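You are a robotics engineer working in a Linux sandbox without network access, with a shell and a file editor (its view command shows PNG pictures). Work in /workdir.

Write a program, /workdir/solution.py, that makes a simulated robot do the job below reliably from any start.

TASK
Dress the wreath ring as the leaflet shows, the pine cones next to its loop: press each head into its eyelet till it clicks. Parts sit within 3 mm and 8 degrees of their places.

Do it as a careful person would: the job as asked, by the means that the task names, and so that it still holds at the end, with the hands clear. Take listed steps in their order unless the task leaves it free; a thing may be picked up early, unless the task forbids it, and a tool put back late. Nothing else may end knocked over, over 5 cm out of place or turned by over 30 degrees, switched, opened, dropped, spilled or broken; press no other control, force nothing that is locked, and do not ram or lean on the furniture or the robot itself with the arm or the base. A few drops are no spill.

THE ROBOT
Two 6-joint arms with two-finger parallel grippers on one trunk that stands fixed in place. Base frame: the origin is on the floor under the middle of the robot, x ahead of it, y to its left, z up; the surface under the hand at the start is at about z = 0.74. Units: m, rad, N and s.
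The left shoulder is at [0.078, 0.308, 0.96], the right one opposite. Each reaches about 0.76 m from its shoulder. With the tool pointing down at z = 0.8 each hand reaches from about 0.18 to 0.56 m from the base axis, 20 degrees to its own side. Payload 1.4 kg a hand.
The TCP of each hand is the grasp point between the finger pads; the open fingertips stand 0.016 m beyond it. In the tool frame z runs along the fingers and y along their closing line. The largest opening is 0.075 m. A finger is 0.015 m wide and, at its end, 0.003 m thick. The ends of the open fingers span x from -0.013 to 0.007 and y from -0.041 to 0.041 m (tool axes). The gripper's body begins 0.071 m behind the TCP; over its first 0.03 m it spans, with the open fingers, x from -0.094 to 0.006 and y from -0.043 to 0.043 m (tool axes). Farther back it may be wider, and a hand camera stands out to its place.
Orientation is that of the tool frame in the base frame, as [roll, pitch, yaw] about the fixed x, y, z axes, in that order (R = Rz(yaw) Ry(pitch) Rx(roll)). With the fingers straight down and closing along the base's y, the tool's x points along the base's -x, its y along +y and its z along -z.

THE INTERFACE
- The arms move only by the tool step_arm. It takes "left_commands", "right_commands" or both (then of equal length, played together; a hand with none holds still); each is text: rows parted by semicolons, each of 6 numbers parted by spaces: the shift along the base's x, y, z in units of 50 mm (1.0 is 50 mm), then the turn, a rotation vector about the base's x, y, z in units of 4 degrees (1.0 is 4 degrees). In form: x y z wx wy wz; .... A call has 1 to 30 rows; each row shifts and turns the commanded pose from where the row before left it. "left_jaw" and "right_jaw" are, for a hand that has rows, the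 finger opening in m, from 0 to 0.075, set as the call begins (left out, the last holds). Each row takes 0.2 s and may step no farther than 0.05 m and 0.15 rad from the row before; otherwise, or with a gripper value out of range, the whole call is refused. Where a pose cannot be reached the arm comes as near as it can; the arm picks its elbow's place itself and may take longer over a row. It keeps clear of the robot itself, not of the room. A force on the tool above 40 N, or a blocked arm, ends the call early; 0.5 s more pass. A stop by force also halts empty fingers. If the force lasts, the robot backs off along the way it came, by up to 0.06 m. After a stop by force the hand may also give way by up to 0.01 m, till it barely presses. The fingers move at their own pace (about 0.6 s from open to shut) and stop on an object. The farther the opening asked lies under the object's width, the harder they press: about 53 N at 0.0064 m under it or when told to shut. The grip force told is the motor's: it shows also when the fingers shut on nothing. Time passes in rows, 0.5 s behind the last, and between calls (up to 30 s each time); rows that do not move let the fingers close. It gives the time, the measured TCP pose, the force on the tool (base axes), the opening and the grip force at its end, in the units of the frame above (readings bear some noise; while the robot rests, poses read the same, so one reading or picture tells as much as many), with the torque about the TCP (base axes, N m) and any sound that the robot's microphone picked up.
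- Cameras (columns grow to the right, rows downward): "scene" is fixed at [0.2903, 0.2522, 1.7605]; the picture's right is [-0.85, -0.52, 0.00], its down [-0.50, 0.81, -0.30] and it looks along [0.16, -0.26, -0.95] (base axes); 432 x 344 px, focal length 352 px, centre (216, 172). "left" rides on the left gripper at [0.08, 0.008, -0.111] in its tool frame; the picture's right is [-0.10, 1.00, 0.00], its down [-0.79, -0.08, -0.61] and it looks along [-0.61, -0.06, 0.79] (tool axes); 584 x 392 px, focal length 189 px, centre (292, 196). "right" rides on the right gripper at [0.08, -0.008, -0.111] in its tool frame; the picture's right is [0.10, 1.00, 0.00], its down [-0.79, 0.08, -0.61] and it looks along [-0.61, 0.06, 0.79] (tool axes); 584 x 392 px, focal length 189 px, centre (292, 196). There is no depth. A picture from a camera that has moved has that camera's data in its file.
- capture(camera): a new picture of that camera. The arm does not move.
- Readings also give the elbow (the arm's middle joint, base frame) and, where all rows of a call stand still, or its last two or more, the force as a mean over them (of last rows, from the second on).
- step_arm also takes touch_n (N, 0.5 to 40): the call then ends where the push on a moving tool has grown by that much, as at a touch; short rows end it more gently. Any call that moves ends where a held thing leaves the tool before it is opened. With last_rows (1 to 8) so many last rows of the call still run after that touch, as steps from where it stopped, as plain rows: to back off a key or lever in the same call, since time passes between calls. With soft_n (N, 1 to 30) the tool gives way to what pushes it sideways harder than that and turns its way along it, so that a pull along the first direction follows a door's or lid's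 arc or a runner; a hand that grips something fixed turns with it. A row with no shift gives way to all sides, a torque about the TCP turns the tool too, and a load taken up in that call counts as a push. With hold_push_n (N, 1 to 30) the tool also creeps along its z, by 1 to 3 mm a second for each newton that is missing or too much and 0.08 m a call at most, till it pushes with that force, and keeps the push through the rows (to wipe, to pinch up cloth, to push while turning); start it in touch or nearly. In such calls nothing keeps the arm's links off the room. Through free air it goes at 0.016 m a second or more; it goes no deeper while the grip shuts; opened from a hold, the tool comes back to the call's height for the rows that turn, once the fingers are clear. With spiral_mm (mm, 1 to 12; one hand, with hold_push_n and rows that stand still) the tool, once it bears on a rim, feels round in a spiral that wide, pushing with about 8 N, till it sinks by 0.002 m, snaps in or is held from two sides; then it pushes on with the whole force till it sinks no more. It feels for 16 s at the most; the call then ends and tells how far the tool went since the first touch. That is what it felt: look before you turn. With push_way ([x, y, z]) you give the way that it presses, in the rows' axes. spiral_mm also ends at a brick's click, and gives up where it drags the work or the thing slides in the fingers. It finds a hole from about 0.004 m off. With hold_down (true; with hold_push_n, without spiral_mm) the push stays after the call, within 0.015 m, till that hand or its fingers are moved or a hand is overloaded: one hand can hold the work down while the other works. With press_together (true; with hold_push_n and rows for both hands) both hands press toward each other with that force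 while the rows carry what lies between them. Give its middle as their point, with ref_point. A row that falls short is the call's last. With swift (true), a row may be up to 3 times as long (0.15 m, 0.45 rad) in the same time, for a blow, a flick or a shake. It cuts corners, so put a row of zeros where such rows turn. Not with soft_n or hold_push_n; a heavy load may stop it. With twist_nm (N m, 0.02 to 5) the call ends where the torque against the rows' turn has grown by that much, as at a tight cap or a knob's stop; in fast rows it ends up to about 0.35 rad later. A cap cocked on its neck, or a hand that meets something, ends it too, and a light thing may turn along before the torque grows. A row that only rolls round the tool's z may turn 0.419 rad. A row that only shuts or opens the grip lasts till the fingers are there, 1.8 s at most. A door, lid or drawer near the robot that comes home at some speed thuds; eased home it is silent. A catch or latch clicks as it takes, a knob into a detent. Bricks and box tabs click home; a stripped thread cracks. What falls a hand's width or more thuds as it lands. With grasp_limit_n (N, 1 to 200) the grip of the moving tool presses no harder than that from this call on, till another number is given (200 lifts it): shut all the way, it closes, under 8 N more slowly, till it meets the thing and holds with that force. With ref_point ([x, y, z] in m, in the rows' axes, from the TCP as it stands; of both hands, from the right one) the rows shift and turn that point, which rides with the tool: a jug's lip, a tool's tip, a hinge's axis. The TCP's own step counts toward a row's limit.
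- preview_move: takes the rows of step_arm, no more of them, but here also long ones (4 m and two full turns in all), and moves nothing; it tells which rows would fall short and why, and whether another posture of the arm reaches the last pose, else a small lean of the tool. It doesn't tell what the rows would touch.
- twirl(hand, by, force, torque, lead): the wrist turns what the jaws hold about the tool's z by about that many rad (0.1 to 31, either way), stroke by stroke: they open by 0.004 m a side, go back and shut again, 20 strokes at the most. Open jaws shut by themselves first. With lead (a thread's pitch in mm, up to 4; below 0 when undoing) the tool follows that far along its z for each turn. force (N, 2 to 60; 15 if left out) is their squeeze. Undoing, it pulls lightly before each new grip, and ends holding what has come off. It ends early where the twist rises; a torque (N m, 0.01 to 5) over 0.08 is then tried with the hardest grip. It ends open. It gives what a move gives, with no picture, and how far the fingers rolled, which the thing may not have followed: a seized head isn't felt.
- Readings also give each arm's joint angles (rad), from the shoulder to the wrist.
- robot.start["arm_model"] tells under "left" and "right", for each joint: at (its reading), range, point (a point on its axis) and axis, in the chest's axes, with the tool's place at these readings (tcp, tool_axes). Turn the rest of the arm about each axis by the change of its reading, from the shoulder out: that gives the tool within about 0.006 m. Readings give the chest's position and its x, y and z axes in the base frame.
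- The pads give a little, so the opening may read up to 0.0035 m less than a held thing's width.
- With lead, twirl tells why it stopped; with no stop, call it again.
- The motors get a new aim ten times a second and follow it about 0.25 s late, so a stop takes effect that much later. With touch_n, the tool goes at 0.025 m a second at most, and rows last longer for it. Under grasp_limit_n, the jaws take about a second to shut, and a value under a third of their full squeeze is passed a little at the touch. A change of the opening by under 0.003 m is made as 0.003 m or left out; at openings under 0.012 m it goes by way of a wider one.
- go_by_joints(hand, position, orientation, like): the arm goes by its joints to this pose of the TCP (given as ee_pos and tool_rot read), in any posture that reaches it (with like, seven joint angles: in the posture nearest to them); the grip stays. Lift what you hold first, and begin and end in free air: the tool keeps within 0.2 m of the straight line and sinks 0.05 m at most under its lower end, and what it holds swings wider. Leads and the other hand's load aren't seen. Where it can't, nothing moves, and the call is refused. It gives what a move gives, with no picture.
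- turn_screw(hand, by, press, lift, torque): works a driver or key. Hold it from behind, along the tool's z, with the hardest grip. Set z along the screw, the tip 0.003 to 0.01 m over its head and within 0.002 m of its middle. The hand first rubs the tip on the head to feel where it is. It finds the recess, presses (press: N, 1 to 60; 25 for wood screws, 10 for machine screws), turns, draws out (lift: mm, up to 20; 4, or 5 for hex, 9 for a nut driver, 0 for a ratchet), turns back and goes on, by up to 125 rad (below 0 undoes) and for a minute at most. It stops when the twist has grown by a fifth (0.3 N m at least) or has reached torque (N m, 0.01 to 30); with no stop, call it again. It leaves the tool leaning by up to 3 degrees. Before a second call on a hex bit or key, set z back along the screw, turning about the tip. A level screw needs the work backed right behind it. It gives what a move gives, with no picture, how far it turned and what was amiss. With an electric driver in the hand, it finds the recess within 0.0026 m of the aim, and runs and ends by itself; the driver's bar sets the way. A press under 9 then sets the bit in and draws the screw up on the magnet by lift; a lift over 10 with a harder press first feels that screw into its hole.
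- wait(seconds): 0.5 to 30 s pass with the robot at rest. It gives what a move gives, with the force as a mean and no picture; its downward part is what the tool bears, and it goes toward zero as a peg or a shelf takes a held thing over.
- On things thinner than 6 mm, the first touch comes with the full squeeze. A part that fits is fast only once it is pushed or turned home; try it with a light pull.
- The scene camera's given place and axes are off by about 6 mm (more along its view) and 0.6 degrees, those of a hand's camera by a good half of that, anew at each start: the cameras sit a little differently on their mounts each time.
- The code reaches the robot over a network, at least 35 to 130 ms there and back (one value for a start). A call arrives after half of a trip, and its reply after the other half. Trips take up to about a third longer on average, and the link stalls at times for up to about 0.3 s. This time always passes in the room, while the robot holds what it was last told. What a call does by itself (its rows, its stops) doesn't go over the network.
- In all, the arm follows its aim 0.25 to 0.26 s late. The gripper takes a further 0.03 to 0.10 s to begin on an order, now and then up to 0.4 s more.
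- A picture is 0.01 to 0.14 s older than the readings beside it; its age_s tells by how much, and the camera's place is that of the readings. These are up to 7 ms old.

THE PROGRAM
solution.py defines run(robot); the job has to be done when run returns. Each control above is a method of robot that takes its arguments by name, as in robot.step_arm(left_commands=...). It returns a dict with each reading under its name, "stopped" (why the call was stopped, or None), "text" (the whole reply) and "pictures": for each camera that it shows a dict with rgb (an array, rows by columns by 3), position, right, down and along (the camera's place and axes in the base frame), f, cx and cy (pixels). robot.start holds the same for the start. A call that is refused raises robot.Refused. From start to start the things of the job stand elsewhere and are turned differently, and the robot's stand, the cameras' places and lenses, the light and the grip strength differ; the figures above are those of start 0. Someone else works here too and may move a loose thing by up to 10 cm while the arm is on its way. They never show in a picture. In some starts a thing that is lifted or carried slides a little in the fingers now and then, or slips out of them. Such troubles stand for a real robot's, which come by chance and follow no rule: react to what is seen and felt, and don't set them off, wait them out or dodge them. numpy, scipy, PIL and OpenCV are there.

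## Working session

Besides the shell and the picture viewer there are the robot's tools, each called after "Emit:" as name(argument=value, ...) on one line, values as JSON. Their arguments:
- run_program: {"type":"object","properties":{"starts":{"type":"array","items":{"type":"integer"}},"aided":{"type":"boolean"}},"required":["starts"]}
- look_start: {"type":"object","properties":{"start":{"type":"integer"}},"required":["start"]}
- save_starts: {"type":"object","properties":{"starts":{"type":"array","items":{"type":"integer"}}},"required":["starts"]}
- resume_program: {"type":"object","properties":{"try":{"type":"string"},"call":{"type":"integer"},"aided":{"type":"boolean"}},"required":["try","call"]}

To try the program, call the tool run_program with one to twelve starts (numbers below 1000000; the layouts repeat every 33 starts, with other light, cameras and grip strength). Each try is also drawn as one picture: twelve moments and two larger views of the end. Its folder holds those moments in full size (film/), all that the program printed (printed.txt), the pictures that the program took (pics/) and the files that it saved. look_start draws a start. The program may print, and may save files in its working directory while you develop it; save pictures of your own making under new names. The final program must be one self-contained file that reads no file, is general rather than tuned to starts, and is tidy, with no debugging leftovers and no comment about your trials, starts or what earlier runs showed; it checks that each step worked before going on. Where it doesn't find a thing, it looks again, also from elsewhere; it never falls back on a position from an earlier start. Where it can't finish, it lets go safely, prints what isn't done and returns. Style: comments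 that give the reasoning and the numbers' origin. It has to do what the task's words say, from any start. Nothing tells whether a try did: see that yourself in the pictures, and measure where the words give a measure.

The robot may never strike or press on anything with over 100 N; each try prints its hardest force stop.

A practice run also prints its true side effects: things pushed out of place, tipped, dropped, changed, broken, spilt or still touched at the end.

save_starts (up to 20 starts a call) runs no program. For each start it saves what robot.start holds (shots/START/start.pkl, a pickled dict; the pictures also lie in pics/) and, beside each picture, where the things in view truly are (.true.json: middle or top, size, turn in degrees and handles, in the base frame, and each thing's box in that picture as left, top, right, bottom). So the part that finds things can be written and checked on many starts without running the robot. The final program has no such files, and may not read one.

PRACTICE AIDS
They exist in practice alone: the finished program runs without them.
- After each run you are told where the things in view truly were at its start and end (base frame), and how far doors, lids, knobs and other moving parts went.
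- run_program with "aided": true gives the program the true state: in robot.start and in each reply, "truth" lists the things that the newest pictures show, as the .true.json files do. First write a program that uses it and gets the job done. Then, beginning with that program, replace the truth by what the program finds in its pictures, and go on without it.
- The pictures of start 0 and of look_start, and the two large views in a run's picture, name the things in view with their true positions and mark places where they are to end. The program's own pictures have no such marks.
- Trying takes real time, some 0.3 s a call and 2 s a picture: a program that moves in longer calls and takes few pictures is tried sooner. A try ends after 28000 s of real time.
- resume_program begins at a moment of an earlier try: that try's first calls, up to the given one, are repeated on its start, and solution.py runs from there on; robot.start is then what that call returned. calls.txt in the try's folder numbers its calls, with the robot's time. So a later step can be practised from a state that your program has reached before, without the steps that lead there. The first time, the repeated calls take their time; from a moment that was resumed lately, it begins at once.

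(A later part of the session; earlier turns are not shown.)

Emit:
run_program(starts=[87,93,94,95,96,97,98,99,100,101,102,103])

```text
start 87: the program ran to its end; ended at 471 s after 412 calls; force stops 0; side effects: none; picture: runs/039_start87/film.png
truly, at the start (base frame, m): wreath ring middle [0.561, 0.001, 0.753], turned -92.0 degrees; cream rose middle [0.457, 0.245, 0.766], turned -4.0 degrees; teal succulent middle [0.419, 0.347, 0.765], turned -115.0 degrees; red berry cluster middle [0.466, -0.283, 0.766], turned 164.0 degrees; cream rose middle [0.473, -0.207, 0.766], turned 127.0 degrees; teal succulent middle [0.544, -0.289, 0.765], turned -122.0 degrees; pine cone middle [0.386, 0.278, 0.77], turned -78.0 degrees; pine cone middle [0.628, -0.221, 0.77], turned -85.0 degrees; teal succulent middle [0.528, 0.211, 0.765], turned 70.0 degrees; cream rose middle [0.55, -0.214, 0.766], turned -159.0 degrees; red berry cluster middle [0.56, 0.28, 0.766], turned 33.0 degrees; teal succulent middle [0.489, 0.313, 0.765], turned -41.0 degrees; drilled board middle [0.473, 0.279, 0.749], turned -115.0 degrees; square post middle [0.514, -0.482, 0.751], turned -90.0 degrees; square post middle [0.514, -0.54, 0.751], turned -90.0 degrees; peg rail middle [0.358, -0.75, 0.751], turned -90.0 degrees
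truly, at the end (base frame, m): wreath ring middle [0.511, -0.009, 0.753], turned -95.0 degrees; cream rose middle [0.518, 0.092, 0.767], turned -21.0 degrees; teal succulent middle [0.569, 0.064, 0.765], turned -148.0 degrees; red berry cluster middle [0.446, -0.096, 0.766], turned 150.0 degrees; cream rose middle [0.394, 0.001, 0.767], turned -179.0 degrees; teal succulent middle [0.556, -0.089, 0.765], turned -101.0 degrees; pine cone middle [0.596, 0.014, 0.77], turned -114.0 degrees; pine cone middle [0.591, -0.044, 0.77], turned -67.0 degrees; teal succulent middle [0.406, -0.056, 0.765], turned 34.0 degrees; cream rose middle [0.502, -0.109, 0.767], turned -146.0 degrees; red berry cluster middle [0.461, 0.089, 0.766], turned 38.0 degrees; teal succulent middle [0.415, 0.054, 0.765], turned -79.0 degrees; drilled board middle [0.472, 0.279, 0.749], turned -115.0 degrees; drilled board middle [0.546, -0.252, 0.749], turned -95.0 degrees; small leaf ring middle [0.488, 0.487, 0.751], turned -44.0 degrees; square post middle [0.514, -0.482, 0.751], turned -90.0 degrees
All eleven heads have snapped in.

start 93: the program ran to its end; ended at 472 s after 410 calls; force stops 0; side effects: none; picture: runs/039_start93/film.png
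truly, at the start (base frame, m): wreath ring middle [0.579, 0.009, 0.753], turned -89.0 degrees; cream rose middle [0.575, 0.204, 0.766], turned 24.0 degrees; teal succulent middle [0.493, 0.276, 0.765], turned -87.0 degrees; red berry cluster middle [0.422, -0.303, 0.766], turned 179.0 degrees; cream rose middle [0.408, -0.228, 0.766], turned 142.0 degrees; teal succulent middle [0.499, -0.289, 0.765], turned -107.0 degrees; pine cone middle [0.497, 0.2, 0.77], turned -50.0 degrees; pine cone middle [0.562, -0.2, 0.77], turned -70.0 degrees; teal succulent middle [0.653, 0.208, 0.765], turned 98.0 degrees; cream rose middle [0.485, -0.214, 0.766], turned -144.0 degrees; red berry cluster middle [0.649, 0.284, 0.766], turned 61.0 degrees; teal succulent middle [0.571, 0.28, 0.765], turned -13.0 degrees; drilled board middle [0.492, -0.252, 0.749], turned -80.0 degrees; small leaf ring middle [0.488, 0.487, 0.751], turned -44.0 degrees; medium petal ring middle [0.49, 0.624, 0.754], turned 25.0 degrees; square post middle [0.514, -0.482, 0.751], turned -90.0 degrees
truly, at the end (base frame, m): wreath ring middle [0.519, -0.007, 0.753], turned -87.0 degrees; cream rose middle [0.513, 0.095, 0.767], turned 10.0 degrees; teal succulent middle [0.566, 0.074, 0.765], turned -107.0 degrees; red berry cluster middle [0.467, -0.102, 0.766], turned 175.0 degrees; cream rose middle [0.402, -0.013, 0.767], turned -149.0 degrees; teal succulent middle [0.575, -0.08, 0.765], turned -82.0 degrees; pine cone middle [0.6, 0.028, 0.77], turned -64.0 degrees; pine cone middle [0.604, -0.03, 0.77], turned -42.0 degrees; teal succulent middle [0.422, -0.067, 0.765], turned 61.0 degrees; cream rose middle [0.525, -0.107, 0.767], turned -132.0 degrees; red berry cluster middle [0.457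, 0.083, 0.766], turned 73.0 degrees; teal succulent middle [0.415, 0.043, 0.765], turned -49.0 degrees; drilled board middle [0.491, -0.252, 0.749], turned -80.0 degrees; small leaf ring middle [0.488, 0.487, 0.751], turned -44.0 degrees; square post middle [0.514, -0.482, 0.751], turned -90.0 degrees; drilled board middle [0.571, 0.241, 0.749], turned -87.0 degrees
All eleven heads have snapped in.

start 94: the program ran to its end; ended at 620 s after 518 calls; force stops 0; side effects: none; picture: runs/039_start94/film.png
truly, at the start (base frame, m): wreath ring middle [0.575, 0.003, 0.753], turned -88.0 degrees; cream rose middle [0.565, 0.244, 0.766], turned 35.0 degrees; teal succulent middle [0.471, 0.299, 0.765], turned -76.0 degrees; red berry cluster middle [0.47, -0.329, 0.766], turned -172.0 degrees; cream rose middle [0.445, -0.257, 0.766], turned 151.0 degrees; teal succulent middle [0.544, -0.303, 0.765], turned -98.0 degrees; pine cone middle [0.49, 0.225, 0.77], turned -39.0 degrees; teal succulent middle [0.641, 0.264, 0.765], turned 109.0 degrees; cream rose middle [0.519, -0.232, 0.766], turned -135.0 degrees; red berry cluster middle [0.622, 0.337, 0.766], turned 72.0 degrees; teal succulent middle [0.547, 0.318, 0.765], turned -2.0 degrees; square post middle [0.514, -0.482, 0.751], turned -90.0 degrees; square post middle [0.514, -0.54, 0.751], turned -90.0 degrees; peg rail middle [0.358, -0.75, 0.751], turned -90.0 degrees; drilled board middle [0.556, 0.281, 0.749], turned -76.0 degrees; stand base middle [0.47, -0.75, 0.753], turned -90.0 degrees
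truly, at the end (base frame, m): wreath ring middle [0.517, -0.007, 0.753], turned -92.0 degrees; cream rose middle [0.521, 0.095, 0.767], turned 18.0 degrees; teal succulent middle [0.572, 0.069, 0.765], turned -101.0 degrees; red berry cluster middle [0.457, -0.097, 0.766], turned -178.0 degrees; cream rose middle [0.401, -0.002, 0.767], turned -146.0 degrees; teal succulent middle [0.566, -0.085, 0.765], turned -77.0 degrees; pine cone middle [0.601, 0.02, 0.77], turned -65.0 degrees; pine cone middle [0.599, -0.038, 0.77], turned -46.0 degrees; teal succulent middle [0.415, -0.058, 0.765], turned 65.0 degrees; cream rose middle [0.513, -0.107, 0.767], turned -120.0 degrees; red berry cluster middle [0.464, 0.089, 0.766], turned 74.0 degrees; teal succulent middle [0.419, 0.053, 0.765], turned -41.0 degrees; drilled board middle [0.531, -0.268, 0.749], turned -71.0 degrees; drilled board middle [0.554, 0.281, 0.749], turned -76.0 degrees; small leaf ring middle [0.488, 0.487, 0.751], turned -44.0 degrees; square post middle [0.514, -0.482, 0.751], turned -90.0 degrees
All eleven heads have snapped in.

start 95: the program ran to its end; ended at 463 s after 394 calls; force stops 0; side effects: none; picture: runs/039_start95/film.png
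truly, at the start (base frame, m): wreath ring middle [0.546, 0.031, 0.753], turned -92.0 degrees; cream rose middle [0.479, 0.229, 0.766], turned 23.0 degrees; teal succulent middle [0.397, 0.302, 0.765], turned -88.0 degrees; red berry cluster middle [0.478, -0.262, 0.766], turned 130.0 degrees; cream rose middle [0.526, -0.203, 0.766], turned 93.0 degrees; teal succulent middle [0.539, -0.312, 0.765], turned -156.0 degrees; pine cone middle [0.401, 0.226, 0.77], turned -51.0 degrees; pine cone middle [0.647, -0.302, 0.77], turned -119.0 degrees; teal succulent middle [0.557, 0.232, 0.765], turned 97.0 degrees; cream rose middle [0.587, -0.253, 0.766], turned 167.0 degrees; red berry cluster middle [0.553, 0.308, 0.766], turned 60.0 degrees; teal succulent middle [0.475, 0.305, 0.765], turned -14.0 degrees; drilled board middle [0.477, 0.267, 0.749], turned -88.0 degrees; square post middle [0.514, -0.482, 0.751], turned -90.0 degrees; square post middle [0.514, -0.54, 0.751], turned -90.0 degrees; peg rail middle [0.358, -0.75, 0.751], turned -90.0 degrees
truly, at the end (base frame, m): wreath ring middle [0.502, 0.016, 0.753], turned -90.0 degrees; cream rose middle [0.502, 0.118, 0.767], turned 11.0 degrees; teal succulent middle [0.554, 0.094, 0.765], turned -111.0 degrees; red berry cluster middle [0.445, -0.075, 0.766], turned 119.0 degrees; cream rose middle [0.385, 0.017, 0.767], turned 153.0 degrees; teal succulent middle [0.554, -0.06, 0.765], turned -129.0 degrees; pine cone middle [0.585, 0.046, 0.77], turned -66.0 degrees; pine cone middle [0.585, -0.011, 0.77], turned -84.0 degrees; teal succulent middle [0.402, -0.038, 0.765], turned 60.0 degrees; cream rose middle [0.502, -0.084, 0.767], turned -171.0 degrees; red berry cluster middle [0.445, 0.11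, 0.766], turned 67.0 degrees; teal succulent middle [0.402, 0.072, 0.765], turned -48.0 degrees; drilled board middle [0.476, 0.267, 0.749], turned -88.0 degrees; square post middle [0.514, -0.482, 0.751], turned -90.0 degrees; drilled board middle [0.561, -0.282, 0.749], turned -129.0 degrees; small leaf ring middle [0.488, 0.487, 0.751], turned -44.0 degrees
All eleven heads have snapped in.

start 96: the program ran to its end; ended at 512 s after 454 calls; force stops 1, the hardest at 40 N; side effects: none; picture: runs/039_start96/film.png
truly, at the start (base frame, m): wreath ring middle [0.567, -0.011, 0.753], turned -90.0 degrees; cream rose middle [0.478, 0.212, 0.766], turned 30.0 degrees; teal succulent middle [0.39, 0.276, 0.765], turned -81.0 degrees; red berry cluster middle [0.479, -0.313, 0.766], turned 159.0 degrees; cream rose middle [0.492, -0.238, 0.766], turned 122.0 degrees; teal succulent middle [0.556, -0.326, 0.765], turned -127.0 degrees; pine cone middle [0.401, 0.2, 0.77], turned -44.0 degrees; pine cone middle [0.646, -0.264, 0.77], turned -90.0 degrees; teal succulent middle [0.555, 0.224, 0.765], turned 104.0 degrees; cream rose middle [0.569, -0.251, 0.766], turned -164.0 degrees; red berry cluster middle [0.544, 0.299, 0.766], turned 67.0 degrees; teal succulent middle [0.467, 0.287, 0.765], turned -7.0 degrees; drilled board middle [0.562, -0.288, 0.749], turned -100.0 degrees; small leaf ring middle [0.488, 0.487, 0.751], turned -44.0 degrees; drilled board middle [0.472, 0.25, 0.749], turned -81.0 degrees; square post middle [0.514, -0.482, 0.751], turned -90.0 degrees
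truly, at the end (base frame, m): wreath ring middle [0.499, 0.002, 0.753], turned -91.0 degrees; cream rose middle [0.501, 0.104, 0.767], turned 20.0 degrees; teal succulent middle [0.552, 0.08, 0.765], turned -101.0 degrees; red berry cluster middle [0.441, -0.089, 0.766], turned 154.0 degrees; cream rose middle [0.383, 0.005, 0.767], turned -177.0 degrees; teal succulent middle [0.55, -0.075, 0.765], turned -99.0 degrees; pine cone middle [0.583, 0.031, 0.77], turned -67.0 degrees; pine cone middle [0.582, -0.027, 0.77], turned -65.0 degrees; teal succulent middle [0.398, -0.05, 0.765], turned 68.0 degrees; cream rose middle [0.498, -0.098, 0.767], turned -143.0 degrees; red berry cluster middle [0.444, 0.097, 0.766], turned 75.0 degrees; teal succulent middle [0.4, 0.06, 0.765], turned -40.0 degrees; drilled board middle [0.472, 0.25, 0.749], turned -81.0 degrees; small leaf ring middle [0.488, 0.487, 0.751], turned -44.0 degrees; drilled board middle [0.561, -0.288, 0.749], turned -100.0 degrees; square post middle [0.514, -0.482, 0.751], turned -90.0 degrees
All eleven heads have snapped in.

start 97: the program ran to its end; ended at 522 s after 440 calls; force stops 0; side effects: none; picture: runs/039_start97/film.png
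truly, at the start (base frame, m): wreath ring middle [0.526, 0.017, 0.753], turned -86.0 degrees; cream rose middle [0.568, 0.236, 0.766], turned 16.0 degrees; teal succulent middle [0.497, 0.319, 0.765], turned -95.0 degrees; red berry cluster middle [0.384, -0.307, 0.766], turned 165.0 degrees; cream rose middle [0.389, -0.231, 0.766], turned 128.0 degrees; teal succulent middle [0.461, -0.312, 0.765], turned -121.0 degrees; pine cone middle [0.49, 0.244, 0.77], turned -58.0 degrees; pine cone middle [0.545, -0.242, 0.77], turned -84.0 degrees; teal succulent middle [0.645, 0.229, 0.765], turned 90.0 degrees; cream rose middle [0.467, -0.236, 0.766], turned -158.0 degrees; red berry cluster middle [0.652, 0.304, 0.766], turned 53.0 degrees; teal succulent middle [0.575, 0.312, 0.765], turned -21.0 degrees; drilled board middle [0.464, -0.274, 0.749], turned -94.0 degrees; small leaf ring middle [0.488, 0.487, 0.751], turned -44.0 degrees; medium petal ring middle [0.49, 0.624, 0.754], turned 25.0 degrees; square post middle [0.514, -0.482, 0.751], turned -90.0 degrees
truly, at the end (base frame, m): wreath ring middle [0.505, 0.009, 0.753], turned -85.0 degrees; cream rose middle [0.497, 0.11, 0.767], turned -1.0 degrees; teal succulent middle [0.551, 0.091, 0.765], turned -122.0 degrees; red berry cluster middle [0.455, -0.087, 0.766], turned 163.0 degrees; cream rose middle [0.389, 0.0, 0.767], turned -167.0 degrees; teal succulent middle [0.563, -0.063, 0.765], turned -94.0 degrees; pine cone middle [0.586, 0.045, 0.77], turned -80.0 degrees; pine cone middle [0.59, -0.012, 0.77], turned -62.0 degrees; teal succulent middle [0.409, -0.053, 0.765], turned 51.0 degrees; cream rose middle [0.513, -0.091, 0.767], turned -141.0 degrees; red berry cluster middle [0.441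, 0.098, 0.766], turned 63.0 degrees; teal succulent middle [0.4, 0.057, 0.765], turned -57.0 degrees; drilled board middle [0.464, -0.274, 0.749], turned -94.0 degrees; small leaf ring middle [0.488, 0.487, 0.751], turned -44.0 degrees; square post middle [0.514, -0.482, 0.751], turned -90.0 degrees; drilled board middle [0.569, 0.273, 0.749], turned -96.0 degrees
All eleven heads have snapped in.

start 98: the program ran to its end; ended at 456 s after 398 calls; force stops 0; side effects: none; picture: runs/039_start98/film.png
truly, at the start (base frame, m): wreath ring middle [0.565, -0.014, 0.753], turned -89.0 degrees; cream rose middle [0.551, 0.212, 0.766], turned 22.0 degrees; teal succulent middle [0.472, 0.288, 0.765], turned -89.0 degrees; red berry cluster middle [0.459, -0.286, 0.766], turned 158.0 degrees; cream rose middle [0.474, -0.212, 0.766], turned 121.0 degrees; teal succulent middle [0.536, -0.302, 0.765], turned -128.0 degrees; pine cone middle [0.473, 0.212, 0.77], turned -52.0 degrees; pine cone middle [0.627, -0.242, 0.77], turned -91.0 degrees; teal succulent middle [0.629, 0.213, 0.765], turned 96.0 degrees; cream rose middle [0.551, -0.227, 0.766], turned -165.0 degrees; red berry cluster middle [0.628, 0.289, 0.766], turned 59.0 degrees; teal succulent middle [0.55, 0.288, 0.765], turned -15.0 degrees; small leaf ring middle [0.488, 0.487, 0.751], turned -44.0 degrees; medium petal ring middle [0.49, 0.624, 0.754], turned 25.0 degrees; square post middle [0.514, -0.482, 0.751], turned -90.0 degrees; square post middle [0.514, -0.54, 0.751], turned -90.0 degrees
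truly, at the end (base frame, m): wreath ring middle [0.508, 0.01, 0.753], turned -91.0 degrees; cream rose middle [0.511, 0.111, 0.767], turned 9.0 degrees; teal succulent middle [0.562, 0.086, 0.765], turned -111.0 degrees; red berry cluster middle [0.449, -0.081, 0.766], turned 147.0 degrees; cream rose middle [0.391, 0.014, 0.767], turned 176.0 degrees; teal succulent middle [0.558, -0.068, 0.765], turned -104.0 degrees; pine cone middle [0.592, 0.037, 0.77], turned -78.0 degrees; pine cone middle [0.591, -0.02, 0.77], turned -70.0 degrees; teal succulent middle [0.406, -0.042, 0.765], turned 60.0 degrees; cream rose middle [0.505, -0.09, 0.767], turned -147.0 degrees; red berry cluster middle [0.453, 0.105, 0.766], turned 64.0 degrees; teal succulent middle [0.409, 0.068, 0.765], turned -49.0 degrees; drilled board middle [0.543, -0.264, 0.749], turned -101.0 degrees; drilled board middle [0.55, 0.25, 0.749], turned -89.0 degrees; square post middle [0.514, -0.482, 0.751], turned -90.0 degrees; square post middle [0.514, -0.54, 0.751], turned -90.0 degrees
All eleven heads have snapped in.

start 99: the program ran to its end; ended at 544 s after 477 calls; force stops 0; side effects: none; picture: runs/039_start99/film.png
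truly, at the start (base frame, m): wreath ring middle [0.534, -0.035, 0.753], turned -90.0 degrees; cream rose middle [0.489, 0.241, 0.766], turned 37.0 degrees; teal succulent middle [0.393, 0.292, 0.765], turned -74.0 degrees; red berry cluster middle [0.459, -0.308, 0.766], turned 153.0 degrees; cream rose middle [0.48, -0.235, 0.766], turned 116.0 degrees; teal succulent middle [0.534, -0.329, 0.765], turned -133.0 degrees; pine cone middle [0.414, 0.219, 0.77], turned -37.0 degrees; pine cone middle [0.63, -0.277, 0.77], turned -96.0 degrees; teal succulent middle [0.564, 0.262, 0.765], turned 111.0 degrees; cream rose middle [0.555, -0.256, 0.766], turned -170.0 degrees; red berry cluster middle [0.543, 0.335, 0.766], turned 74.0 degrees; teal succulent middle [0.468, 0.314, 0.765], turned 0.0 degrees; small leaf ring middle [0.488, 0.487, 0.751], turned -44.0 degrees; drilled board middle [0.478, 0.277, 0.749], turned -74.0 degrees; square post middle [0.514, -0.482, 0.751], turned -90.0 degrees; square post middle [0.514, -0.54, 0.751], turned -90.0 degrees
truly, at the end (base frame, m): wreath ring middle [0.508, -0.025, 0.753], turned -92.0 degrees; cream rose middle [0.511, 0.077, 0.767], turned 18.0 degrees; teal succulent middle [0.563, 0.051, 0.765], turned -100.0 degrees; red berry cluster middle [0.448, -0.115, 0.766], turned 146.0 degrees; cream rose middle [0.391, -0.02, 0.767], turned 178.0 degrees; teal succulent middle [0.557, -0.103, 0.765], turned -108.0 degrees; pine cone middle [0.592, 0.002, 0.77], turned -62.0 degrees; pine cone middle [0.59, -0.056, 0.77], turned -76.0 degrees; teal succulent middle [0.406, -0.076, 0.765], turned 66.0 degrees; cream rose middle [0.504, -0.125, 0.767], turned -153.0 degrees; red berry cluster middle [0.454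, 0.071, 0.766], turned 76.0 degrees; teal succulent middle [0.409, 0.035, 0.765], turned -41.0 degrees; drilled board middle [0.478, 0.277, 0.749], turned -74.0 degrees; drilled board middle [0.544, -0.292, 0.749], turned -106.0 degrees; small leaf ring middle [0.488, 0.487, 0.751], turned -44.0 degrees; square post middle [0.514, -0.482, 0.751], turned -90.0 degrees
All eleven heads have snapped in.

start 100: the program ran to its end; ended at 486 s after 411 calls; force stops 0; side effects: none; picture: runs/039_start100/film.png
truly, at the start (base frame, m): wreath ring middle [0.537, -0.007, 0.753], turned -92.0 degrees; cream rose middle [0.545, 0.262, 0.766], turned 21.0 degrees; teal succulent middle [0.467, 0.337, 0.765], turned -90.0 degrees; red berry cluster middle [0.38, -0.281, 0.766], turned 147.0 degrees; cream rose middle [0.409, -0.211, 0.766], turned 110.0 degrees; teal succulent middle [0.453, -0.311, 0.765], turned -139.0 degrees; pine cone middle [0.467, 0.261, 0.77], turned -53.0 degrees; pine cone middle [0.554, -0.27, 0.77], turned -102.0 degrees; teal succulent middle [0.623, 0.262, 0.765], turned 95.0 degrees; cream rose middle [0.481, -0.241, 0.766], turned -176.0 degrees; red berry cluster middle [0.623, 0.338, 0.766], turned 58.0 degrees; teal succulent middle [0.545, 0.338, 0.765], turned -16.0 degrees; small leaf ring middle [0.488, 0.487, 0.751], turned -44.0 degrees; medium petal ring middle [0.49, 0.624, 0.754], turned 25.0 degrees; drilled board middle [0.545, 0.3, 0.749], turned -90.0 degrees; square post middle [0.514, -0.482, 0.751], turned -90.0 degrees
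truly, at the end (base frame, m): wreath ring middle [0.511, -0.007, 0.753], turned -94.0 degrees; cream rose middle [0.516, 0.095, 0.767], turned 1.0 degrees; teal succulent middle [0.567, 0.068, 0.765], turned -123.0 degrees; red berry cluster middle [0.448, -0.095, 0.766], turned 128.0 degrees; cream rose middle [0.394, 0.001, 0.767], turned 163.0 degrees; teal succulent middle [0.558, -0.086, 0.765], turned -112.0 degrees; pine cone middle [0.595, 0.018, 0.77], turned -85.0 degrees; pine cone middle [0.592, -0.04, 0.77], turned -80.0 degrees; teal succulent middle [0.407, -0.055, 0.765], turned 53.0 degrees; cream rose middle [0.504, -0.107, 0.767], turned -160.0 degrees; red berry cluster middle [0.459, 0.09, 0.766], turned 57.0 degrees; teal succulent middle [0.414, 0.055, 0.765], turned -56.0 degrees; drilled board middle [0.467, -0.276, 0.749], turned -112.0 degrees; drilled board middle [0.544, 0.299, 0.749], turned -90.0 degrees; small leaf ring middle [0.488, 0.487, 0.751], turned -44.0 degrees; square post middle [0.514, -0.482, 0.751], turned -90.0 degrees
All eleven heads have snapped in.

start 101: the program ran to its end; ended at 496 s after 437 calls; force stops 0; side effects: none; picture: runs/039_start101/film.png
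truly, at the start (base frame, m): wreath ring middle [0.567, 0.012, 0.753], turned -87.0 degrees; cream rose middle [0.601, 0.249, 0.766], turned 42.0 degrees; teal succulent middle [0.501, 0.293, 0.765], turned -69.0 degrees; red berry cluster middle [0.4, -0.277, 0.766], turned 173.0 degrees; cream rose middle [0.395, -0.201, 0.766], turned 136.0 degrees; teal succulent middle [0.478, -0.272, 0.765], turned -113.0 degrees; pine cone middle [0.528, 0.221, 0.77], turned -32.0 degrees; pine cone middle [0.551, -0.191, 0.77], turned -76.0 degrees; teal succulent middle [0.674, 0.276, 0.765], turned 116.0 degrees; cream rose middle [0.473, -0.196, 0.766], turned -150.0 degrees; red berry cluster middle [0.647, 0.347, 0.766], turned 79.0 degrees; teal succulent middle [0.574, 0.32, 0.765], turned 5.0 degrees; small leaf ring middle [0.488, 0.487, 0.751], turned -44.0 degrees; drilled board middle [0.476, -0.234, 0.749], turned -86.0 degrees; medium petal ring middle [0.49, 0.624, 0.754], turned 25.0 degrees; drilled board middle [0.587, 0.284, 0.749], turned -69.0 degrees
truly, at the end (base frame, m): wreath ring middle [0.509, 0.005, 0.753], turned -89.0 degrees; cream rose middle [0.507, 0.107, 0.767], turned 22.0 degrees; teal succulent middle [0.559, 0.084, 0.765], turned -93.0 degrees; red berry cluster middle [0.453, -0.088, 0.766], turned 162.0 degrees; cream rose middle [0.392, 0.004, 0.767], turned -167.0 degrees; teal succulent middle [0.562, -0.07, 0.765], turned -92.0 degrees; pine cone middle [0.591, 0.036, 0.77], turned -55.0 degrees; pine cone middle [0.592, -0.021, 0.77], turned -62.0 degrees; teal succulent middle [0.409, -0.051, 0.765], turned 72.0 degrees; cream rose middle [0.51, -0.095, 0.767], turned -141.0 degrees; red berry cluster middle [0.45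, 0.098, 0.766], turned 83.0 degrees; teal succulent middle [0.407, 0.059, 0.765], turned -34.0 degrees; drilled board middle [0.475, -0.233, 0.749], turned -86.0 degrees; small leaf ring middle [0.488, 0.487, 0.751], turned -44.0 degrees; square post middle [0.514, -0.482, 0.751], turned -90.0 degrees; drilled board middle [0.587, 0.284, 0.749], turned -69.0 degrees
All eleven heads have snapped in.

start 102: the program ran to its end; ended at 518 s after 453 calls; force stops 0; side effects: none; picture: runs/039_start102/film.png
truly, at the start (base frame, m): wreath ring middle [0.544, 0.011, 0.753], turned -86.0 degrees; cream rose middle [0.564, 0.221, 0.766], turned 17.0 degrees; teal succulent middle [0.491, 0.302, 0.765], turned -94.0 degrees; red berry cluster middle [0.465, -0.278, 0.766], turned 134.0 degrees; cream rose middle [0.508, -0.216, 0.766], turned 97.0 degrees; teal succulent middle [0.529, -0.323, 0.765], turned -152.0 degrees; pine cone middle [0.486, 0.226, 0.77], turned -57.0 degrees; pine cone middle [0.636, -0.305, 0.77], turned -115.0 degrees; teal succulent middle [0.642, 0.216, 0.765], turned 91.0 degrees; cream rose middle [0.572, -0.26, 0.766], turned 171.0 degrees; red berry cluster middle [0.647, 0.291, 0.766], turned 54.0 degrees; teal succulent middle [0.569, 0.296, 0.765], turned -20.0 degrees; small leaf ring middle [0.488, 0.487, 0.751], turned -44.0 degrees; square post middle [0.514, -0.482, 0.751], turned -90.0 degrees; square post middle [0.514, -0.54, 0.751], turned -90.0 degrees; peg rail middle [0.358, -0.75, 0.751], turned -90.0 degrees
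truly, at the end (base frame, m): wreath ring middle [0.498, -0.017, 0.753], turned -84.0 degrees; cream rose middle [0.487, 0.084, 0.767], turned -1.0 degrees; teal succulent middle [0.541, 0.066, 0.765], turned -121.0 degrees; red berry cluster middle [0.451, -0.114, 0.766], turned 131.0 degrees; cream rose middle [0.382, -0.029, 0.767], turned 165.0 degrees; teal succulent middle [0.558, -0.087, 0.765], turned -125.0 degrees; pine cone middle [0.577, 0.022, 0.77], turned -75.0 degrees; pine cone middle [0.583, -0.035, 0.77], turned -87.0 degrees; teal succulent middle [0.404, -0.082, 0.765], turned 51.0 degrees; cream rose middle [0.508, -0.116, 0.767], turned -171.0 degrees; red berry cluster middle [0.431, 0.07, 0.766], turned 66.0 degrees; teal succulent middle [0.392, 0.028, 0.765], turned -59.0 degrees; drilled board middle [0.55, -0.291, 0.749], turned -125.0 degrees; square post middle [0.514, -0.482, 0.751], turned -90.0 degrees; small leaf ring middle [0.488, 0.487, 0.751], turned -44.0 degrees; drilled board middle [0.565, 0.259, 0.749], turned -94.0 degrees
All eleven heads have snapped in.

start 103: the program ran to its end; ended at 512 s after 419 calls; force stops 0; side effects: none; picture: runs/039_start103/film.png
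truly, at the start (base frame, m): wreath ring middle [0.585, 0.009, 0.753], turned -90.0 degrees; cream rose middle [0.577, 0.246, 0.766], turned 40.0 degrees; teal succulent middle [0.479, 0.293, 0.765], turned -71.0 degrees; red berry cluster middle [0.456, -0.257, 0.766], turned 162.0 degrees; cream rose middle [0.465, -0.182, 0.766], turned 125.0 degrees; teal succulent middle [0.534, -0.266, 0.765], turned -124.0 degrees; pine cone middle [0.503, 0.221, 0.77], turned -34.0 degrees; pine cone middle [0.62, -0.2, 0.77], turned -87.0 degrees; teal succulent middle [0.651, 0.271, 0.765], turned 114.0 degrees; cream rose middle [0.542, -0.191, 0.766], turned -161.0 degrees; red berry cluster middle [0.627, 0.343, 0.766], turned 77.0 degrees; teal succulent middle [0.553, 0.318, 0.765], turned 3.0 degrees; drilled board middle [0.538, -0.229, 0.749], turned -97.0 degrees; small leaf ring middle [0.488, 0.487, 0.751], turned -44.0 degrees; medium petal ring middle [0.49, 0.624, 0.754], turned 25.0 degrees; square post middle [0.514, -0.482, 0.751], turned -90.0 degrees
truly, at the end (base frame, m): wreath ring middle [0.509, 0.003, 0.753], turned -92.0 degrees; cream rose middle [0.512, 0.105, 0.767], turned 22.0 degrees; teal succulent middle [0.564, 0.079, 0.765], turned -96.0 degrees; red berry cluster middle [0.449, -0.087, 0.766], turned 151.0 degrees; cream rose middle [0.392, 0.008, 0.767], turned 178.0 degrees; teal succulent middle [0.558, -0.075, 0.765], turned -103.0 degrees; pine cone middle [0.593, 0.029, 0.77], turned -61.0 degrees; pine cone middle [0.591, -0.028, 0.77], turned -69.0 degrees; teal succulent middle [0.407, -0.048, 0.765], turned 71.0 degrees; cream rose middle [0.505, -0.097, 0.767], turned -148.0 degrees; red berry cluster middle [0.455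, 0.098, 0.766], turned 77.0 degrees; teal succulent middle [0.41, 0.062, 0.765], turned -33.0 degrees; drilled board middle [0.537, -0.229, 0.749], turned -97.0 degrees; small leaf ring middle [0.488, 0.487, 0.751], turned -44.0 degrees; square post middle [0.514, -0.482, 0.751], turned -90.0 degrees; drilled board middle [0.563, 0.282, 0.749], turned -71.0 degrees
All eleven heads have snapped in.
```

```bash
cd /workdir && wc -l core.py && sed -n 1,420p core.py
```

```text
1212 core.py
"""Dress the wreath ring: press eleven heads into their eyelets in the leaflet's order.

Everything is found with the hand cameras.  The ring's eyelets double as a calibration
target, because the joint readings are off by some degrees.  Units: m, rad, N.
"""
from contextlib import suppress

import cv2
import numpy as np
from scipy import ndimage
from scipy.spatial.transform import Rotation

UP = np.array([0.0, 0.0, 1.0])

# ---------------------------------------------------------------- the kit
TABLE = 0.74
DECK = 0.758            # top of the eyelets, and of the boards that the heads stand in
STEM = 0.014            # length of a stem below its collar
RING_RADIUS = 0.135     # to the tips of its leaves
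EYELET_RADIUS = 0.102   # the eyelets form a regular 11-gon, the loop between two of them
EYELET_ANGLES = (np.arange(11) + 0.5) * 2 * np.pi / 11
BOARD = np.array([0.112, 0.068])    # half size of a board, and its two rows of three holes
BOARD_HOLES = np.array([[x, y, 0] for x in (-0.078, 0, 0.078) for y in (-0.038, 0.038)])
# The leaflet's view from above, counter-clockwise from the loop, and its steps 2 to 5.
PATTERN = ['cone', 'succulent', 'rose', 'berries', 'succulent', 'rose',
           'succulent', 'berries', 'rose', 'succulent', 'cone']
STEPS = ['cone', 'succulent', 'rose', 'berries']
# A head as a spheroid: height of its middle over the collar, radius, half height.
SHAPE = {'cone': (0.013, 0.019, 0.019), 'succulent': (0.0095, 0.022, 0.012),
         'rose': (0.015, 0.022, 0.014), 'berries': (0.012, 0.021, 0.015)}
# The jaws read less than this only if they have missed a head's widest part.
FULL_WIDTH = {'cone': 0.0385, 'succulent': 0.045, 'rose': 0.045, 'berries': 0.045}
# Looks of each material beside the grey table: hue in degrees in the plane of log(R/G)
# and log(G/B), then the ranges of saturation, log brightness and roughness.
MATERIALS = {
    'table': (0, (0, 0), (-1.4, 0.6), (0, 0.025)),
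    'finger': (0, (0, 0), (-4, -1.2), (0, 0.04)),
    'wood': (58, (0.14, 0.9), (-1.4, 1.0), (0, 0.025)),
    'glare': (85, (0.12, 0.6), (0.2, 1.5), (0, 0.025)),      # wood in the sun
    'cone': (36, (0.13, 0.6), (-3.5, -0.6), (0.05, 9)),
    'rose': (80, (0.13, 0.4), (-2.0, 0.8), (0.04, 9)),
    'succulent': (165, (0.2, 0.8), (-3.5, -0.6), (0.03, 9)),
    'berries': (-2, (0.6, 2.2), (-3.5, -0.3), (0, 9)),
    'leaf': (176, (0.1, 0.5), (-0.6, 0.4), (0, 9)),
    'band': (128, (0.12, 0.4), (-1.5, 0.4), (0, 9)),
    'stem': (118, (0.35, 0.9), (-2.5, 0.1), (0, 9)),
}

# Log odds of an eyelet, a logistic fit to pictures of the ring in sun and shade.  The
# columns weigh log(R/G), log G and log(G/B).
EYELET_BIAS = -6.4
EYELET_WEIGHTS = np.array([[17, -3.6, 28],      # the hole, less the band round it
                           [29, 5.9, 37],       # the brass rim, less the band
                           [-24, 4.1, 3],       # the band
                           [-38, -10, -63],     # the spread in the band
                           [-48, 7.5, -24]])    # the spread within the eyelet

# ---------------------------------------------------------------- the arm
JOINTS = [0, 1, 3, 4, 5, 6]     # the third reading is a placeholder
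SHOULDER, ELBOW, WRIST = 1, 2, slice(3, 5)
STIFFNESS = np.array([80, 80, 80, 10, 10, 10.0])    # N m per rad of command ahead of a joint
FRICTION = np.array([3.5, 14, 9, 7, 6, 5.5]) * 1e-3  # how far a sliding joint trails, rad
BACKLASH = 0.0025               # play of the base joint to either side
# Leaning the tool forward gives reach and shows the camera the stem under a held head;
# much more lean would lower the camera onto the other heads.
TILT = 0.61
MOST_TILT = 0.87
EASY_BEND = 0.85                # a straighter elbow sways and settles late
REACH = 0.605                   # from the base joint, with that bend and the usual lean
TOE = np.array([0.004, 0, 0.0157])      # the lowest corner of the leaning fingertips, tool frame
# A head is widest 11 mm over its collar.  Gripped there with this spot of the pads, it is
# 5 mm from squeezing out over their edges, and the fingertips stay 5 mm over the deck.
WAIST = DECK + 0.011
PAD = np.array([0.0005, 0, 0.0103])
TRAVEL = 0.865                  # TCP height at which a held stem clears the tallest head
# The filter's state: joint offsets, camera mount, offsets that vary with posture, ring pose,
# shift of the whole arm, and how much higher the fingers are than all this puts them.
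OFFSET, MOUNT, LOCAL, RING, SHIFT = slice(0, 6), slice(6, 12), slice(12, 18), slice(18, 21), slice(21, 24)
FINGERS = 24
LOCAL_SD = np.array([1.3, 1.2, 1, 1.5, 1.5, 2]) * 1e-3


class Dropped(Exception):
    """The held head has left the fingers."""


class GiveUp(Exception):
    """A step cannot be finished."""


def note(*words):
    pass


# ---------------------------------------------------------------- geometry
def turn(vector):
    return cv2.Rodrigues(np.asarray(vector, float))[0]


def turn_of(matrix):
    return Rotation.from_matrix(matrix).as_rotvec()


def nearest_rotation(columns):
    u, _, vt = np.linalg.svd(np.array(columns).T)
    return u @ vt


def unit(v):
    return v / np.linalg.norm(v, axis=-1, keepdims=True)


def ahead(heading):
    return np.array([np.cos(heading), np.sin(heading), 0.0])


def tool(heading, tilt):
    """Fingers leaning towards the heading, closing level and across it, camera behind."""
    return turn(heading * UP) @ turn([0, -tilt, 0]) @ np.diag([-1.0, 1.0, -1.0])


def circle(radius, z=0.0, count=16):
    a = np.arange(count) * 2 * np.pi / count
    return np.c_[radius * np.cos(a), radius * np.sin(a), np.full(count, z)]


def grid(half, step):
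    a = np.arange(-round(half / step), round(half / step) + 1) * step
    return np.stack(np.meshgrid(a, a, indexing='ij'), -1)


def at_height(xy, z):
    xy = np.asarray(xy, float)[..., :2]
    return np.concatenate([xy, np.full(xy.shape[:-1] + (1,), z)], -1)


def eyelets(ring):
    a = EYELET_ANGLES + ring[2]
    return at_height(ring[:2] + EYELET_RADIUS * np.c_[np.cos(a), np.sin(a)], DECK)


def head_body(kind, foot):
    """Points round a head whose collar is at foot."""
    height, radius, half = SHAPE[kind]
    return foot + np.vstack([circle(radius * r, height + half * z)
                             for r, z in ((0.6, -0.7), (1.1, -0.2), (1.1, 0.5), (0.6, 1.3))])


class View:
    """A pinhole camera at a pose."""

    def __init__(self, picture, place, axes):
        self.place, self.axes, self.f = place, axes, picture['f']
        self.centre = np.array([picture['cx'], picture['cy']]) - 0.5

    def pixel(self, points):
        q = (points - self.place) @ self.axes
        return q[..., :2] / np.maximum(q[..., 2:], 1e-3) * self.f + self.centre

    def ray(self, pixels):
        return at_height((pixels - self.centre) / self.f, 1.0) @ self.axes.T

    def on_level(self, pixels, z):
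        d = self.ray(pixels)
        return self.place + d * (z - self.place[2]) / d[..., 2:]

    def paint(self, mask, points):
        """Blank the outline of a convex body in a mask."""
        if ((points - self.place) @ self.axes[:, 2]).min() > 0.01:
            hull = cv2.convexHull(np.clip(self.pixel(points), -3000, 3000).round().astype(np.int32))
            cv2.fillConvexPoly(mask, hull, 0)


def sample(image, pixels, how=cv2.INTER_LINEAR):
    """The image at any array of pixel positions; zero outside of it."""
    flat = pixels.reshape(-1, pixels.shape[-2], 2).astype(np.float32)
    return cv2.remap(image, flat, None, how).reshape(pixels.shape[:-1] + image.shape[2:])


# ---------------------------------------------------------------- seeing
def table_colour(rgb, view):
    """Log colour of the table, which fills most of the working area: the white balance."""
    area = at_height(grid(0.22, 0.004) + [0.5, 0.6 * view.place[1]], TABLE)
    colours = np.log(sample(rgb, view.pixel(area)).reshape(-1, 3) + 4)
    colours = colours[colours[:, 1] > np.log(70)]     # not the black hand, nor off the picture
    grey = np.median(colours, 0)
    for spread in (0.08, 0.04):
        grey = np.median(colours[np.linalg.norm(np.diff(colours - grey), axis=1) < spread], 0)
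    return grey.astype(np.float32)


def materials(rgb, grey):
    """For each material, how likely each pixel shows it."""
    log = np.log(cv2.GaussianBlur(rgb, (0, 0), 0.7) + 4) - grey
    light = log[..., 1]
    red, yellow = log[..., 0] - light, light - log[..., 2]
    # A median of gradients is large on petals and scales, but not along a single edge.
    slope = np.clip(500 * np.hypot(*np.gradient(light)), 0, 255).astype(np.uint8)
    rough = cv2.medianBlur(slope, 9).astype(np.float32) / 500
    noise = 0.018 + 0.012 * np.exp(-0.7 * light)       # dark pixels have noisy colour
    likely = []
    for hue, saturation, brightness, roughness in MATERIALS.values():
        c, s = float(np.cos(np.radians(hue))), float(np.sin(np.radians(hue)))
        t = np.clip(red * c + yellow * s, *saturation)
        misfit = (((red - t * c) ** 2 + (yellow - t * s) ** 2) / (noise + 0.07 * t) ** 2
                  + ((light - np.clip(light, *brightness)) / 0.25) ** 2
                  + np.minimum(((rough - np.clip(rough, *roughness)) / 0.012) ** 2, 5))
        likely.append(np.exp(-0.5 * misfit))
    return dict(zip(MATERIALS, likely / (sum(likely) + 0.01)))


def disc(inner, outer, step):
    """Averaging kernel over a disc or an annulus."""
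    r = np.linalg.norm(grid(outer + step, step), axis=2)
    k = np.clip((outer - r) / step + 0.5, 0, 1) * (np.clip((r - inner) / step + 0.5, 0, 1) if inner else 1)
    return (k / k.sum()).astype(np.float32)


def average(image, inner, outer, step):
    return cv2.filter2D(image, -1, disc(inner, outer, step))


class Shot:
    """One picture of a hand camera; clear is 1 where the hand does not hide the scene."""

    def __init__(self, rgb, view, clear, grey):
        self.rgb, self.view, self.clear, self.grey = rgb, view, clear, grey
        self._likely = None

    def likely(self, *names):
        if self._likely is None:
            self._likely = materials(self.rgb, self.grey)
        return sum(self._likely[name] for name in names)

    def mean(self, image, points):
        """Mean over each set of points that is in view; it fades if under half of them are."""
        both = sample(np.dstack([image * self.clear, self.clear]), self.view.pixel(points)).mean(-2)
        return both[..., 0] / np.maximum(both[..., 1], 0.5)

    def head_scores(self, kind, middles):
        """How well a head's outline round each middle is filled with its colour, and no more."""
        _, radius, half = SHAPE[kind]
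        sight = unit(middles - self.view.place)
        across = unit(np.cross(sight, UP))
        upward = np.cross(across, sight) * np.sqrt(half ** 2 + (radius ** 2 - half ** 2) * sight[..., 2:] ** 2)
        colour = self.likely(kind, 'leaf', 'band', 'stem') if kind == 'succulent' else self.likely(kind)

        def rings(*sizes):
            c = np.vstack([circle(size, count=24) for size in sizes])
            return self.mean(colour, middles[..., None, :] + c[:, :1] * radius * across[..., None, :]
                             + c[:, 1:2] * upward[..., None, :])
        return rings(0.35, 0.6, 0.8, 0.93) - rings(1.07, 1.2, 1.35)

    def find_head(self, kind, near, within, level=DECK):
        middles = at_height(near[:2] + grid(within, 0.001), level + SHAPE[kind][0])
        scores = ndimage.gaussian_filter(self.head_scores(kind, middles), 1)
        best = np.unravel_index(scores.argmax(), scores.shape)
        return middles[best][:2], scores[best]

    def find_board(self, near, ring):
        """Pose of the board near a place, the evidence for it, and its heads as (kind, place)."""
        step = 0.004
        spots = near[:2] + grid(0.26, step)
        scores = np.array([self.head_scores(kind, at_height(spots, DECK + SHAPE[kind][0])) for kind in STEPS])
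        scores *= np.linalg.norm(spots - ring[:2], axis=2) > RING_RADIUS
        heads = np.maximum(ndimage.maximum_filter(scores.max(0), 3) - 0.25, 0)
        wood = sample(self.likely('wood', 'glare') * self.clear, self.view.pixel(at_height(spots, DECK)))
        offsets, fits = at_height(grid(0.16, step), 0), []
        yaws = np.radians(np.arange(0, 180, 3))
        for yaw in yaws:
            local = offsets @ turn(yaw * UP)
            beyond = (abs(local[..., :2]) - BOARD).max(2)
            inside, border = beyond < 0, (beyond > 0) & (beyond < 0.02)
            holes = np.zeros(inside.shape, np.float32)
            holes[tuple((BOARD_HOLES @ turn(-yaw * UP) / step + len(holes) // 2).round().astype(int).T[:2])] = 1
            fits.append(cv2.filter2D(heads, -1, holes, borderType=cv2.BORDER_CONSTANT)
                        + 2 * cv2.filter2D(wood, -1, inside / inside.sum() - border / border.sum(),
                                           borderType=cv2.BORDER_CONSTANT))
        fits = np.array(fits) * (abs(spots - near[:2]).max(2) < 0.16)
        n, i, j = np.unravel_index(fits.argmax(), fits.shape)
        found = []
        for hole in spots[i, j] + (BOARD_HOLES @ turn(-yaws[n] * UP))[:, :2]:
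            close = np.linalg.norm(spots - hole, axis=2) < 0.012
            kind, best = np.unravel_index(scores[:, close].argmax(), (len(STEPS), close.sum()))
            note('hole', STEPS[kind], spots[close][best], round(float(scores[:, close].max()), 2))
            if scores[:, close].max() > 0.22:       # a head scores over 0.28, an empty hole under 0.2
                found.append((STEPS[kind], spots[close][best]))
        return np.r_[spots[i, j], yaws[n]], fits.max(), found

    def green(self):
        """0 on table, shade and wood; on the ring's band from 0.1 in warm sun to 1 in shade."""
        log = np.log(cv2.GaussianBlur(self.rgb, (0, 0), 1) + 4) - self.grey
        return np.clip(log @ np.float32([-5, 7.5, -2.5]), 0, 1)

    def find_ring(self, near):
        """Centre of the ring near a place, and how much greener its band is than the ground."""
        green = self.green()
        centres = at_height(near[:2] + grid(0.2, 0.004), 0)[..., None, :]

        def greenness(z, *radii):
            return self.mean(green, centres + np.vstack([circle(r, z, 36) for r in radii]))
        scores = (greenness(DECK, 0.078, 0.09, 0.114, 0.126)
                  - (greenness(TABLE, 0.03, 0.055) + greenness(TABLE + 0.01, 0.148, 0.16)) / 2)
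        return centres[np.unravel_index(scores.argmax(), scores.shape)][0, :2], scores.max()

    def ring_turn(self, centre, seated, last):
        """The turn that suits the eyelets and the seated heads; among equals, nearest the last."""
        yaws = last + np.radians(np.arange(-180, 180))
        evidence = 0.1 * np.cos(yaws - last)
        pixels, odds = self.eyelet_candidates(centre)
        for (x, y, _), weight in zip(self.view.on_level(pixels, DECK) - at_height(centre, 0), odds):
            if abs(np.hypot(x, y) - EYELET_RADIUS) < 0.02:
                evidence -= 0.015 * min(weight + 2, 6) * np.cos(11 * (np.arctan2(y, x) - yaws))
        for k in seated:
            spot = eyelets(np.zeros(3))[k] + circle(0.011, SHAPE[PATTERN[k]][0], 8)
            spots = at_height(centre, 0) + spot @ np.array([turn(yaw * UP).T for yaw in yaws])
            evidence += self.mean(self.likely(PATTERN[k]), spots)
        return yaws[evidence.argmax()]

    def loop_votes(self, ring):
        """For each gap between eyelets, how plainly it shows the loop's cord, from 0 to 1."""
        log = np.log(self.rgb + 4)
        cream = log @ np.float32([0.7, 0.7, -1])        # yellower and brighter than the table
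        turns = np.array([turn((ring[2] + gap * 2 * np.pi / 11) * UP).T for gap in range(11)])
        arc = circle(1, count=32)[np.r_[0:12, 21:32]]
        middles = np.array([0.153, 0, DECK + 0.0045]) + at_height(grid(0.003, 0.0015), 0).reshape(-1, 1, 1, 3)
        inside, cord, outside = (self.view.pixel(at_height(ring, 0) + (middles + radius * arc) @ turns)
                                 for radius in (0.0095, 0.0158, 0.022))
        ridge = sample(cream, cord) - np.maximum(sample(cream, inside), sample(cream, outside))
        seen = sample(self.clear, inside) * sample(self.clear, outside)
        return np.maximum((np.clip(ridge / 0.06, -1, 1) * seen).mean(2).max(0), 0)

    def hide(self, ring, seated):
        for k in seated:
            self.view.paint(self.clear, head_body(PATTERN[k], eyelets(ring)[k]))

    def bare(self, ring, seated):
        """The share of the band that is not green: under 0.04 in place, 0.3 if it is 5 cm off."""
        self.hide(ring, seated)
        band = at_height(ring, 0) + np.vstack([circle(r, DECK, 48) for r in (0.092, 0.112)])
        return self.mean(np.float32(self.green() < 0.08), band[None])[0]

    def eyelet_candidates(self, centre):
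        """Pixels that look like eyelets and their log odds, the clearest first."""
        step = 0.001
        pixels = self.view.pixel(at_height(centre[:2] + grid(0.16, step), DECK))
        log = np.log(cv2.GaussianBlur(sample(self.rgb, pixels), (0, 0), 0.7) + 6) - self.grey
        top = np.dstack([log[..., 0] - log[..., 1], log[..., 1], log[..., 1] - log[..., 2]])

        def spread(*ring):
            return np.sqrt(np.maximum(average(top ** 2, *ring, step) - average(top, *ring, step) ** 2, 0))
        band = average(top, 0.008, 0.0115, step)
        cues = (average(top, 0, 0.003, step) - band, average(top, 0.004, 0.007, step) - band,
                band, spread(0.008, 0.0115), spread(0, 0.007))
        odds = EYELET_BIAS + sum(cue @ weights for cue, weights in zip(cues, EYELET_WEIGHTS))
        odds[average(sample(self.clear, pixels), 0, 0.007, step) < 0.95] = -99
        peaks = (odds == ndimage.maximum_filter(odds, 21)) & (odds > -2)
        order = np.argsort(-odds[peaks])[:20]
        return pixels[peaks][order], odds[peaks][order]

    def eyelet_pixel(self, view, point):
        """Centre of the brass rim near a point, from the contrast across its outer edge."""
        step, reach = 0.0004, 7
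        top = sample(np.sqrt(self.rgb), view.pixel(at_height(point[:2] + grid(0.014, step), DECK)), cv2.INTER_CUBIC)
        top = np.dstack([4 * (top[..., 0] - top[..., 1]), 1.5 * (top[..., 1] - top[..., 2]), 0.7 * top.mean(2)])
        edge = average(top, 0.005, 0.007, step) - average(top, 0.0072, 0.0095, step)
        edge[..., 0] = np.maximum(edge[..., 0], 0)
        middle = slice(len(top) // 2 - reach, len(top) // 2 + reach + 1)
        s = (edge ** 2).sum(2)[middle, middle]
        i, j = np.unravel_index(s.argmax(), s.shape)
        if min(i, j) == 0 or max(i, j) == 2 * reach:
            return None

        def vertex(left, mid, right):
            return 0.5 * (left - right) / (left - 2 * mid + right)
        return view.pixel(point + step * np.array([i - reach + vertex(*s[i - 1:i + 2, j]),
                                                   j - reach + vertex(*s[i, j - 1:j + 2]), 0]))

    def find_stem(self, tip):
        """Pixel of the end of an upright stem (6.4 mm thick, chamfered) expected near tip."""
        view = self.view
        body = tip + np.vstack([circle(0.0022), circle(0.0032, 0.001), circle(0.0032, 0.02)])
        hull = cv2.convexHull(view.pixel(body).astype(np.float32))[:, 0]
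        hull = np.vstack([hull, hull[:1]]) - view.pixel(tip)
        length = np.r_[0, np.cumsum(np.linalg.norm(np.diff(hull, axis=0), axis=1))]

        def outline(shift):
            t = (np.arange(0, length[-1]) + shift) % length[-1]
            return np.c_[np.interp(t, length, hull[:, 0]), np.interp(t, length, hull[:, 1])]
        edge = outline(0)
        normal = unit((outline(0.7) - outline(-0.7))[:, ::-1] * [1, -1])
        normal *= np.sign(((edge - edge.mean(0)) * normal).sum(1, keepdims=True))
        up = view.pixel(tip + 0.006 * UP) - view.pixel(tip)      # the head hides the rest
        edge, normal = edge[edge @ up < up @ up], normal[edge @ up < up @ up]
        end = normal @ unit(up) < -0.5
        weight = np.where(end, 0.5 / end.sum(), 0.5 / (~end).sum())

        def across(image, centres, out):
            return sample(image, centres[:, None] + edge + out * normal)
        green = (self.likely('stem') + 0.5 * self.likely('band') + self.green()) / 2
        offsets = grid(16, 0.5).reshape(-1, 2)
        centres = view.pixel(tip) + offsets
        score = (across(green, centres, -1.5) + across(green, centres, -3)
                 - across(green, centres, 1.5) - across(green, centres, 3)) @ weight / 2
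        score -= 0.0015 * (offsets ** 2).sum(1)      # a stem scores 0.8, a leaf farther off up to 0.6
        centres = centres[score.argmax()] + grid(1.5, 0.1).reshape(-1, 2)
        root = np.sqrt(self.rgb + 2)
        contrast = np.linalg.norm(across(root, centres, 0.7) - across(root, centres, -0.7), axis=2) ** 0.7
        return centres[(contrast @ weight).argmax()], score.max()


# ---------------------------------------------------------------- one arm
class Arm:
    """An arm with its camera: kinematics, a Kalman filter for their errors, and moves."""

    def __init__(self, robot, hand):
        self.robot, self.hand, self.side = robot, hand, 1 if hand == 'left' else -1
        model, chest = robot.start['arm_model'][hand], np.array(robot.start['chest position'])
        self.zero, self.limits = np.array(model['at'])[JOINTS], np.array(model['range'])[JOINTS]
        self.pivots, self.axes = (model['point'] + chest)[JOINTS], unit(np.array(model['axis'])[JOINTS])
```

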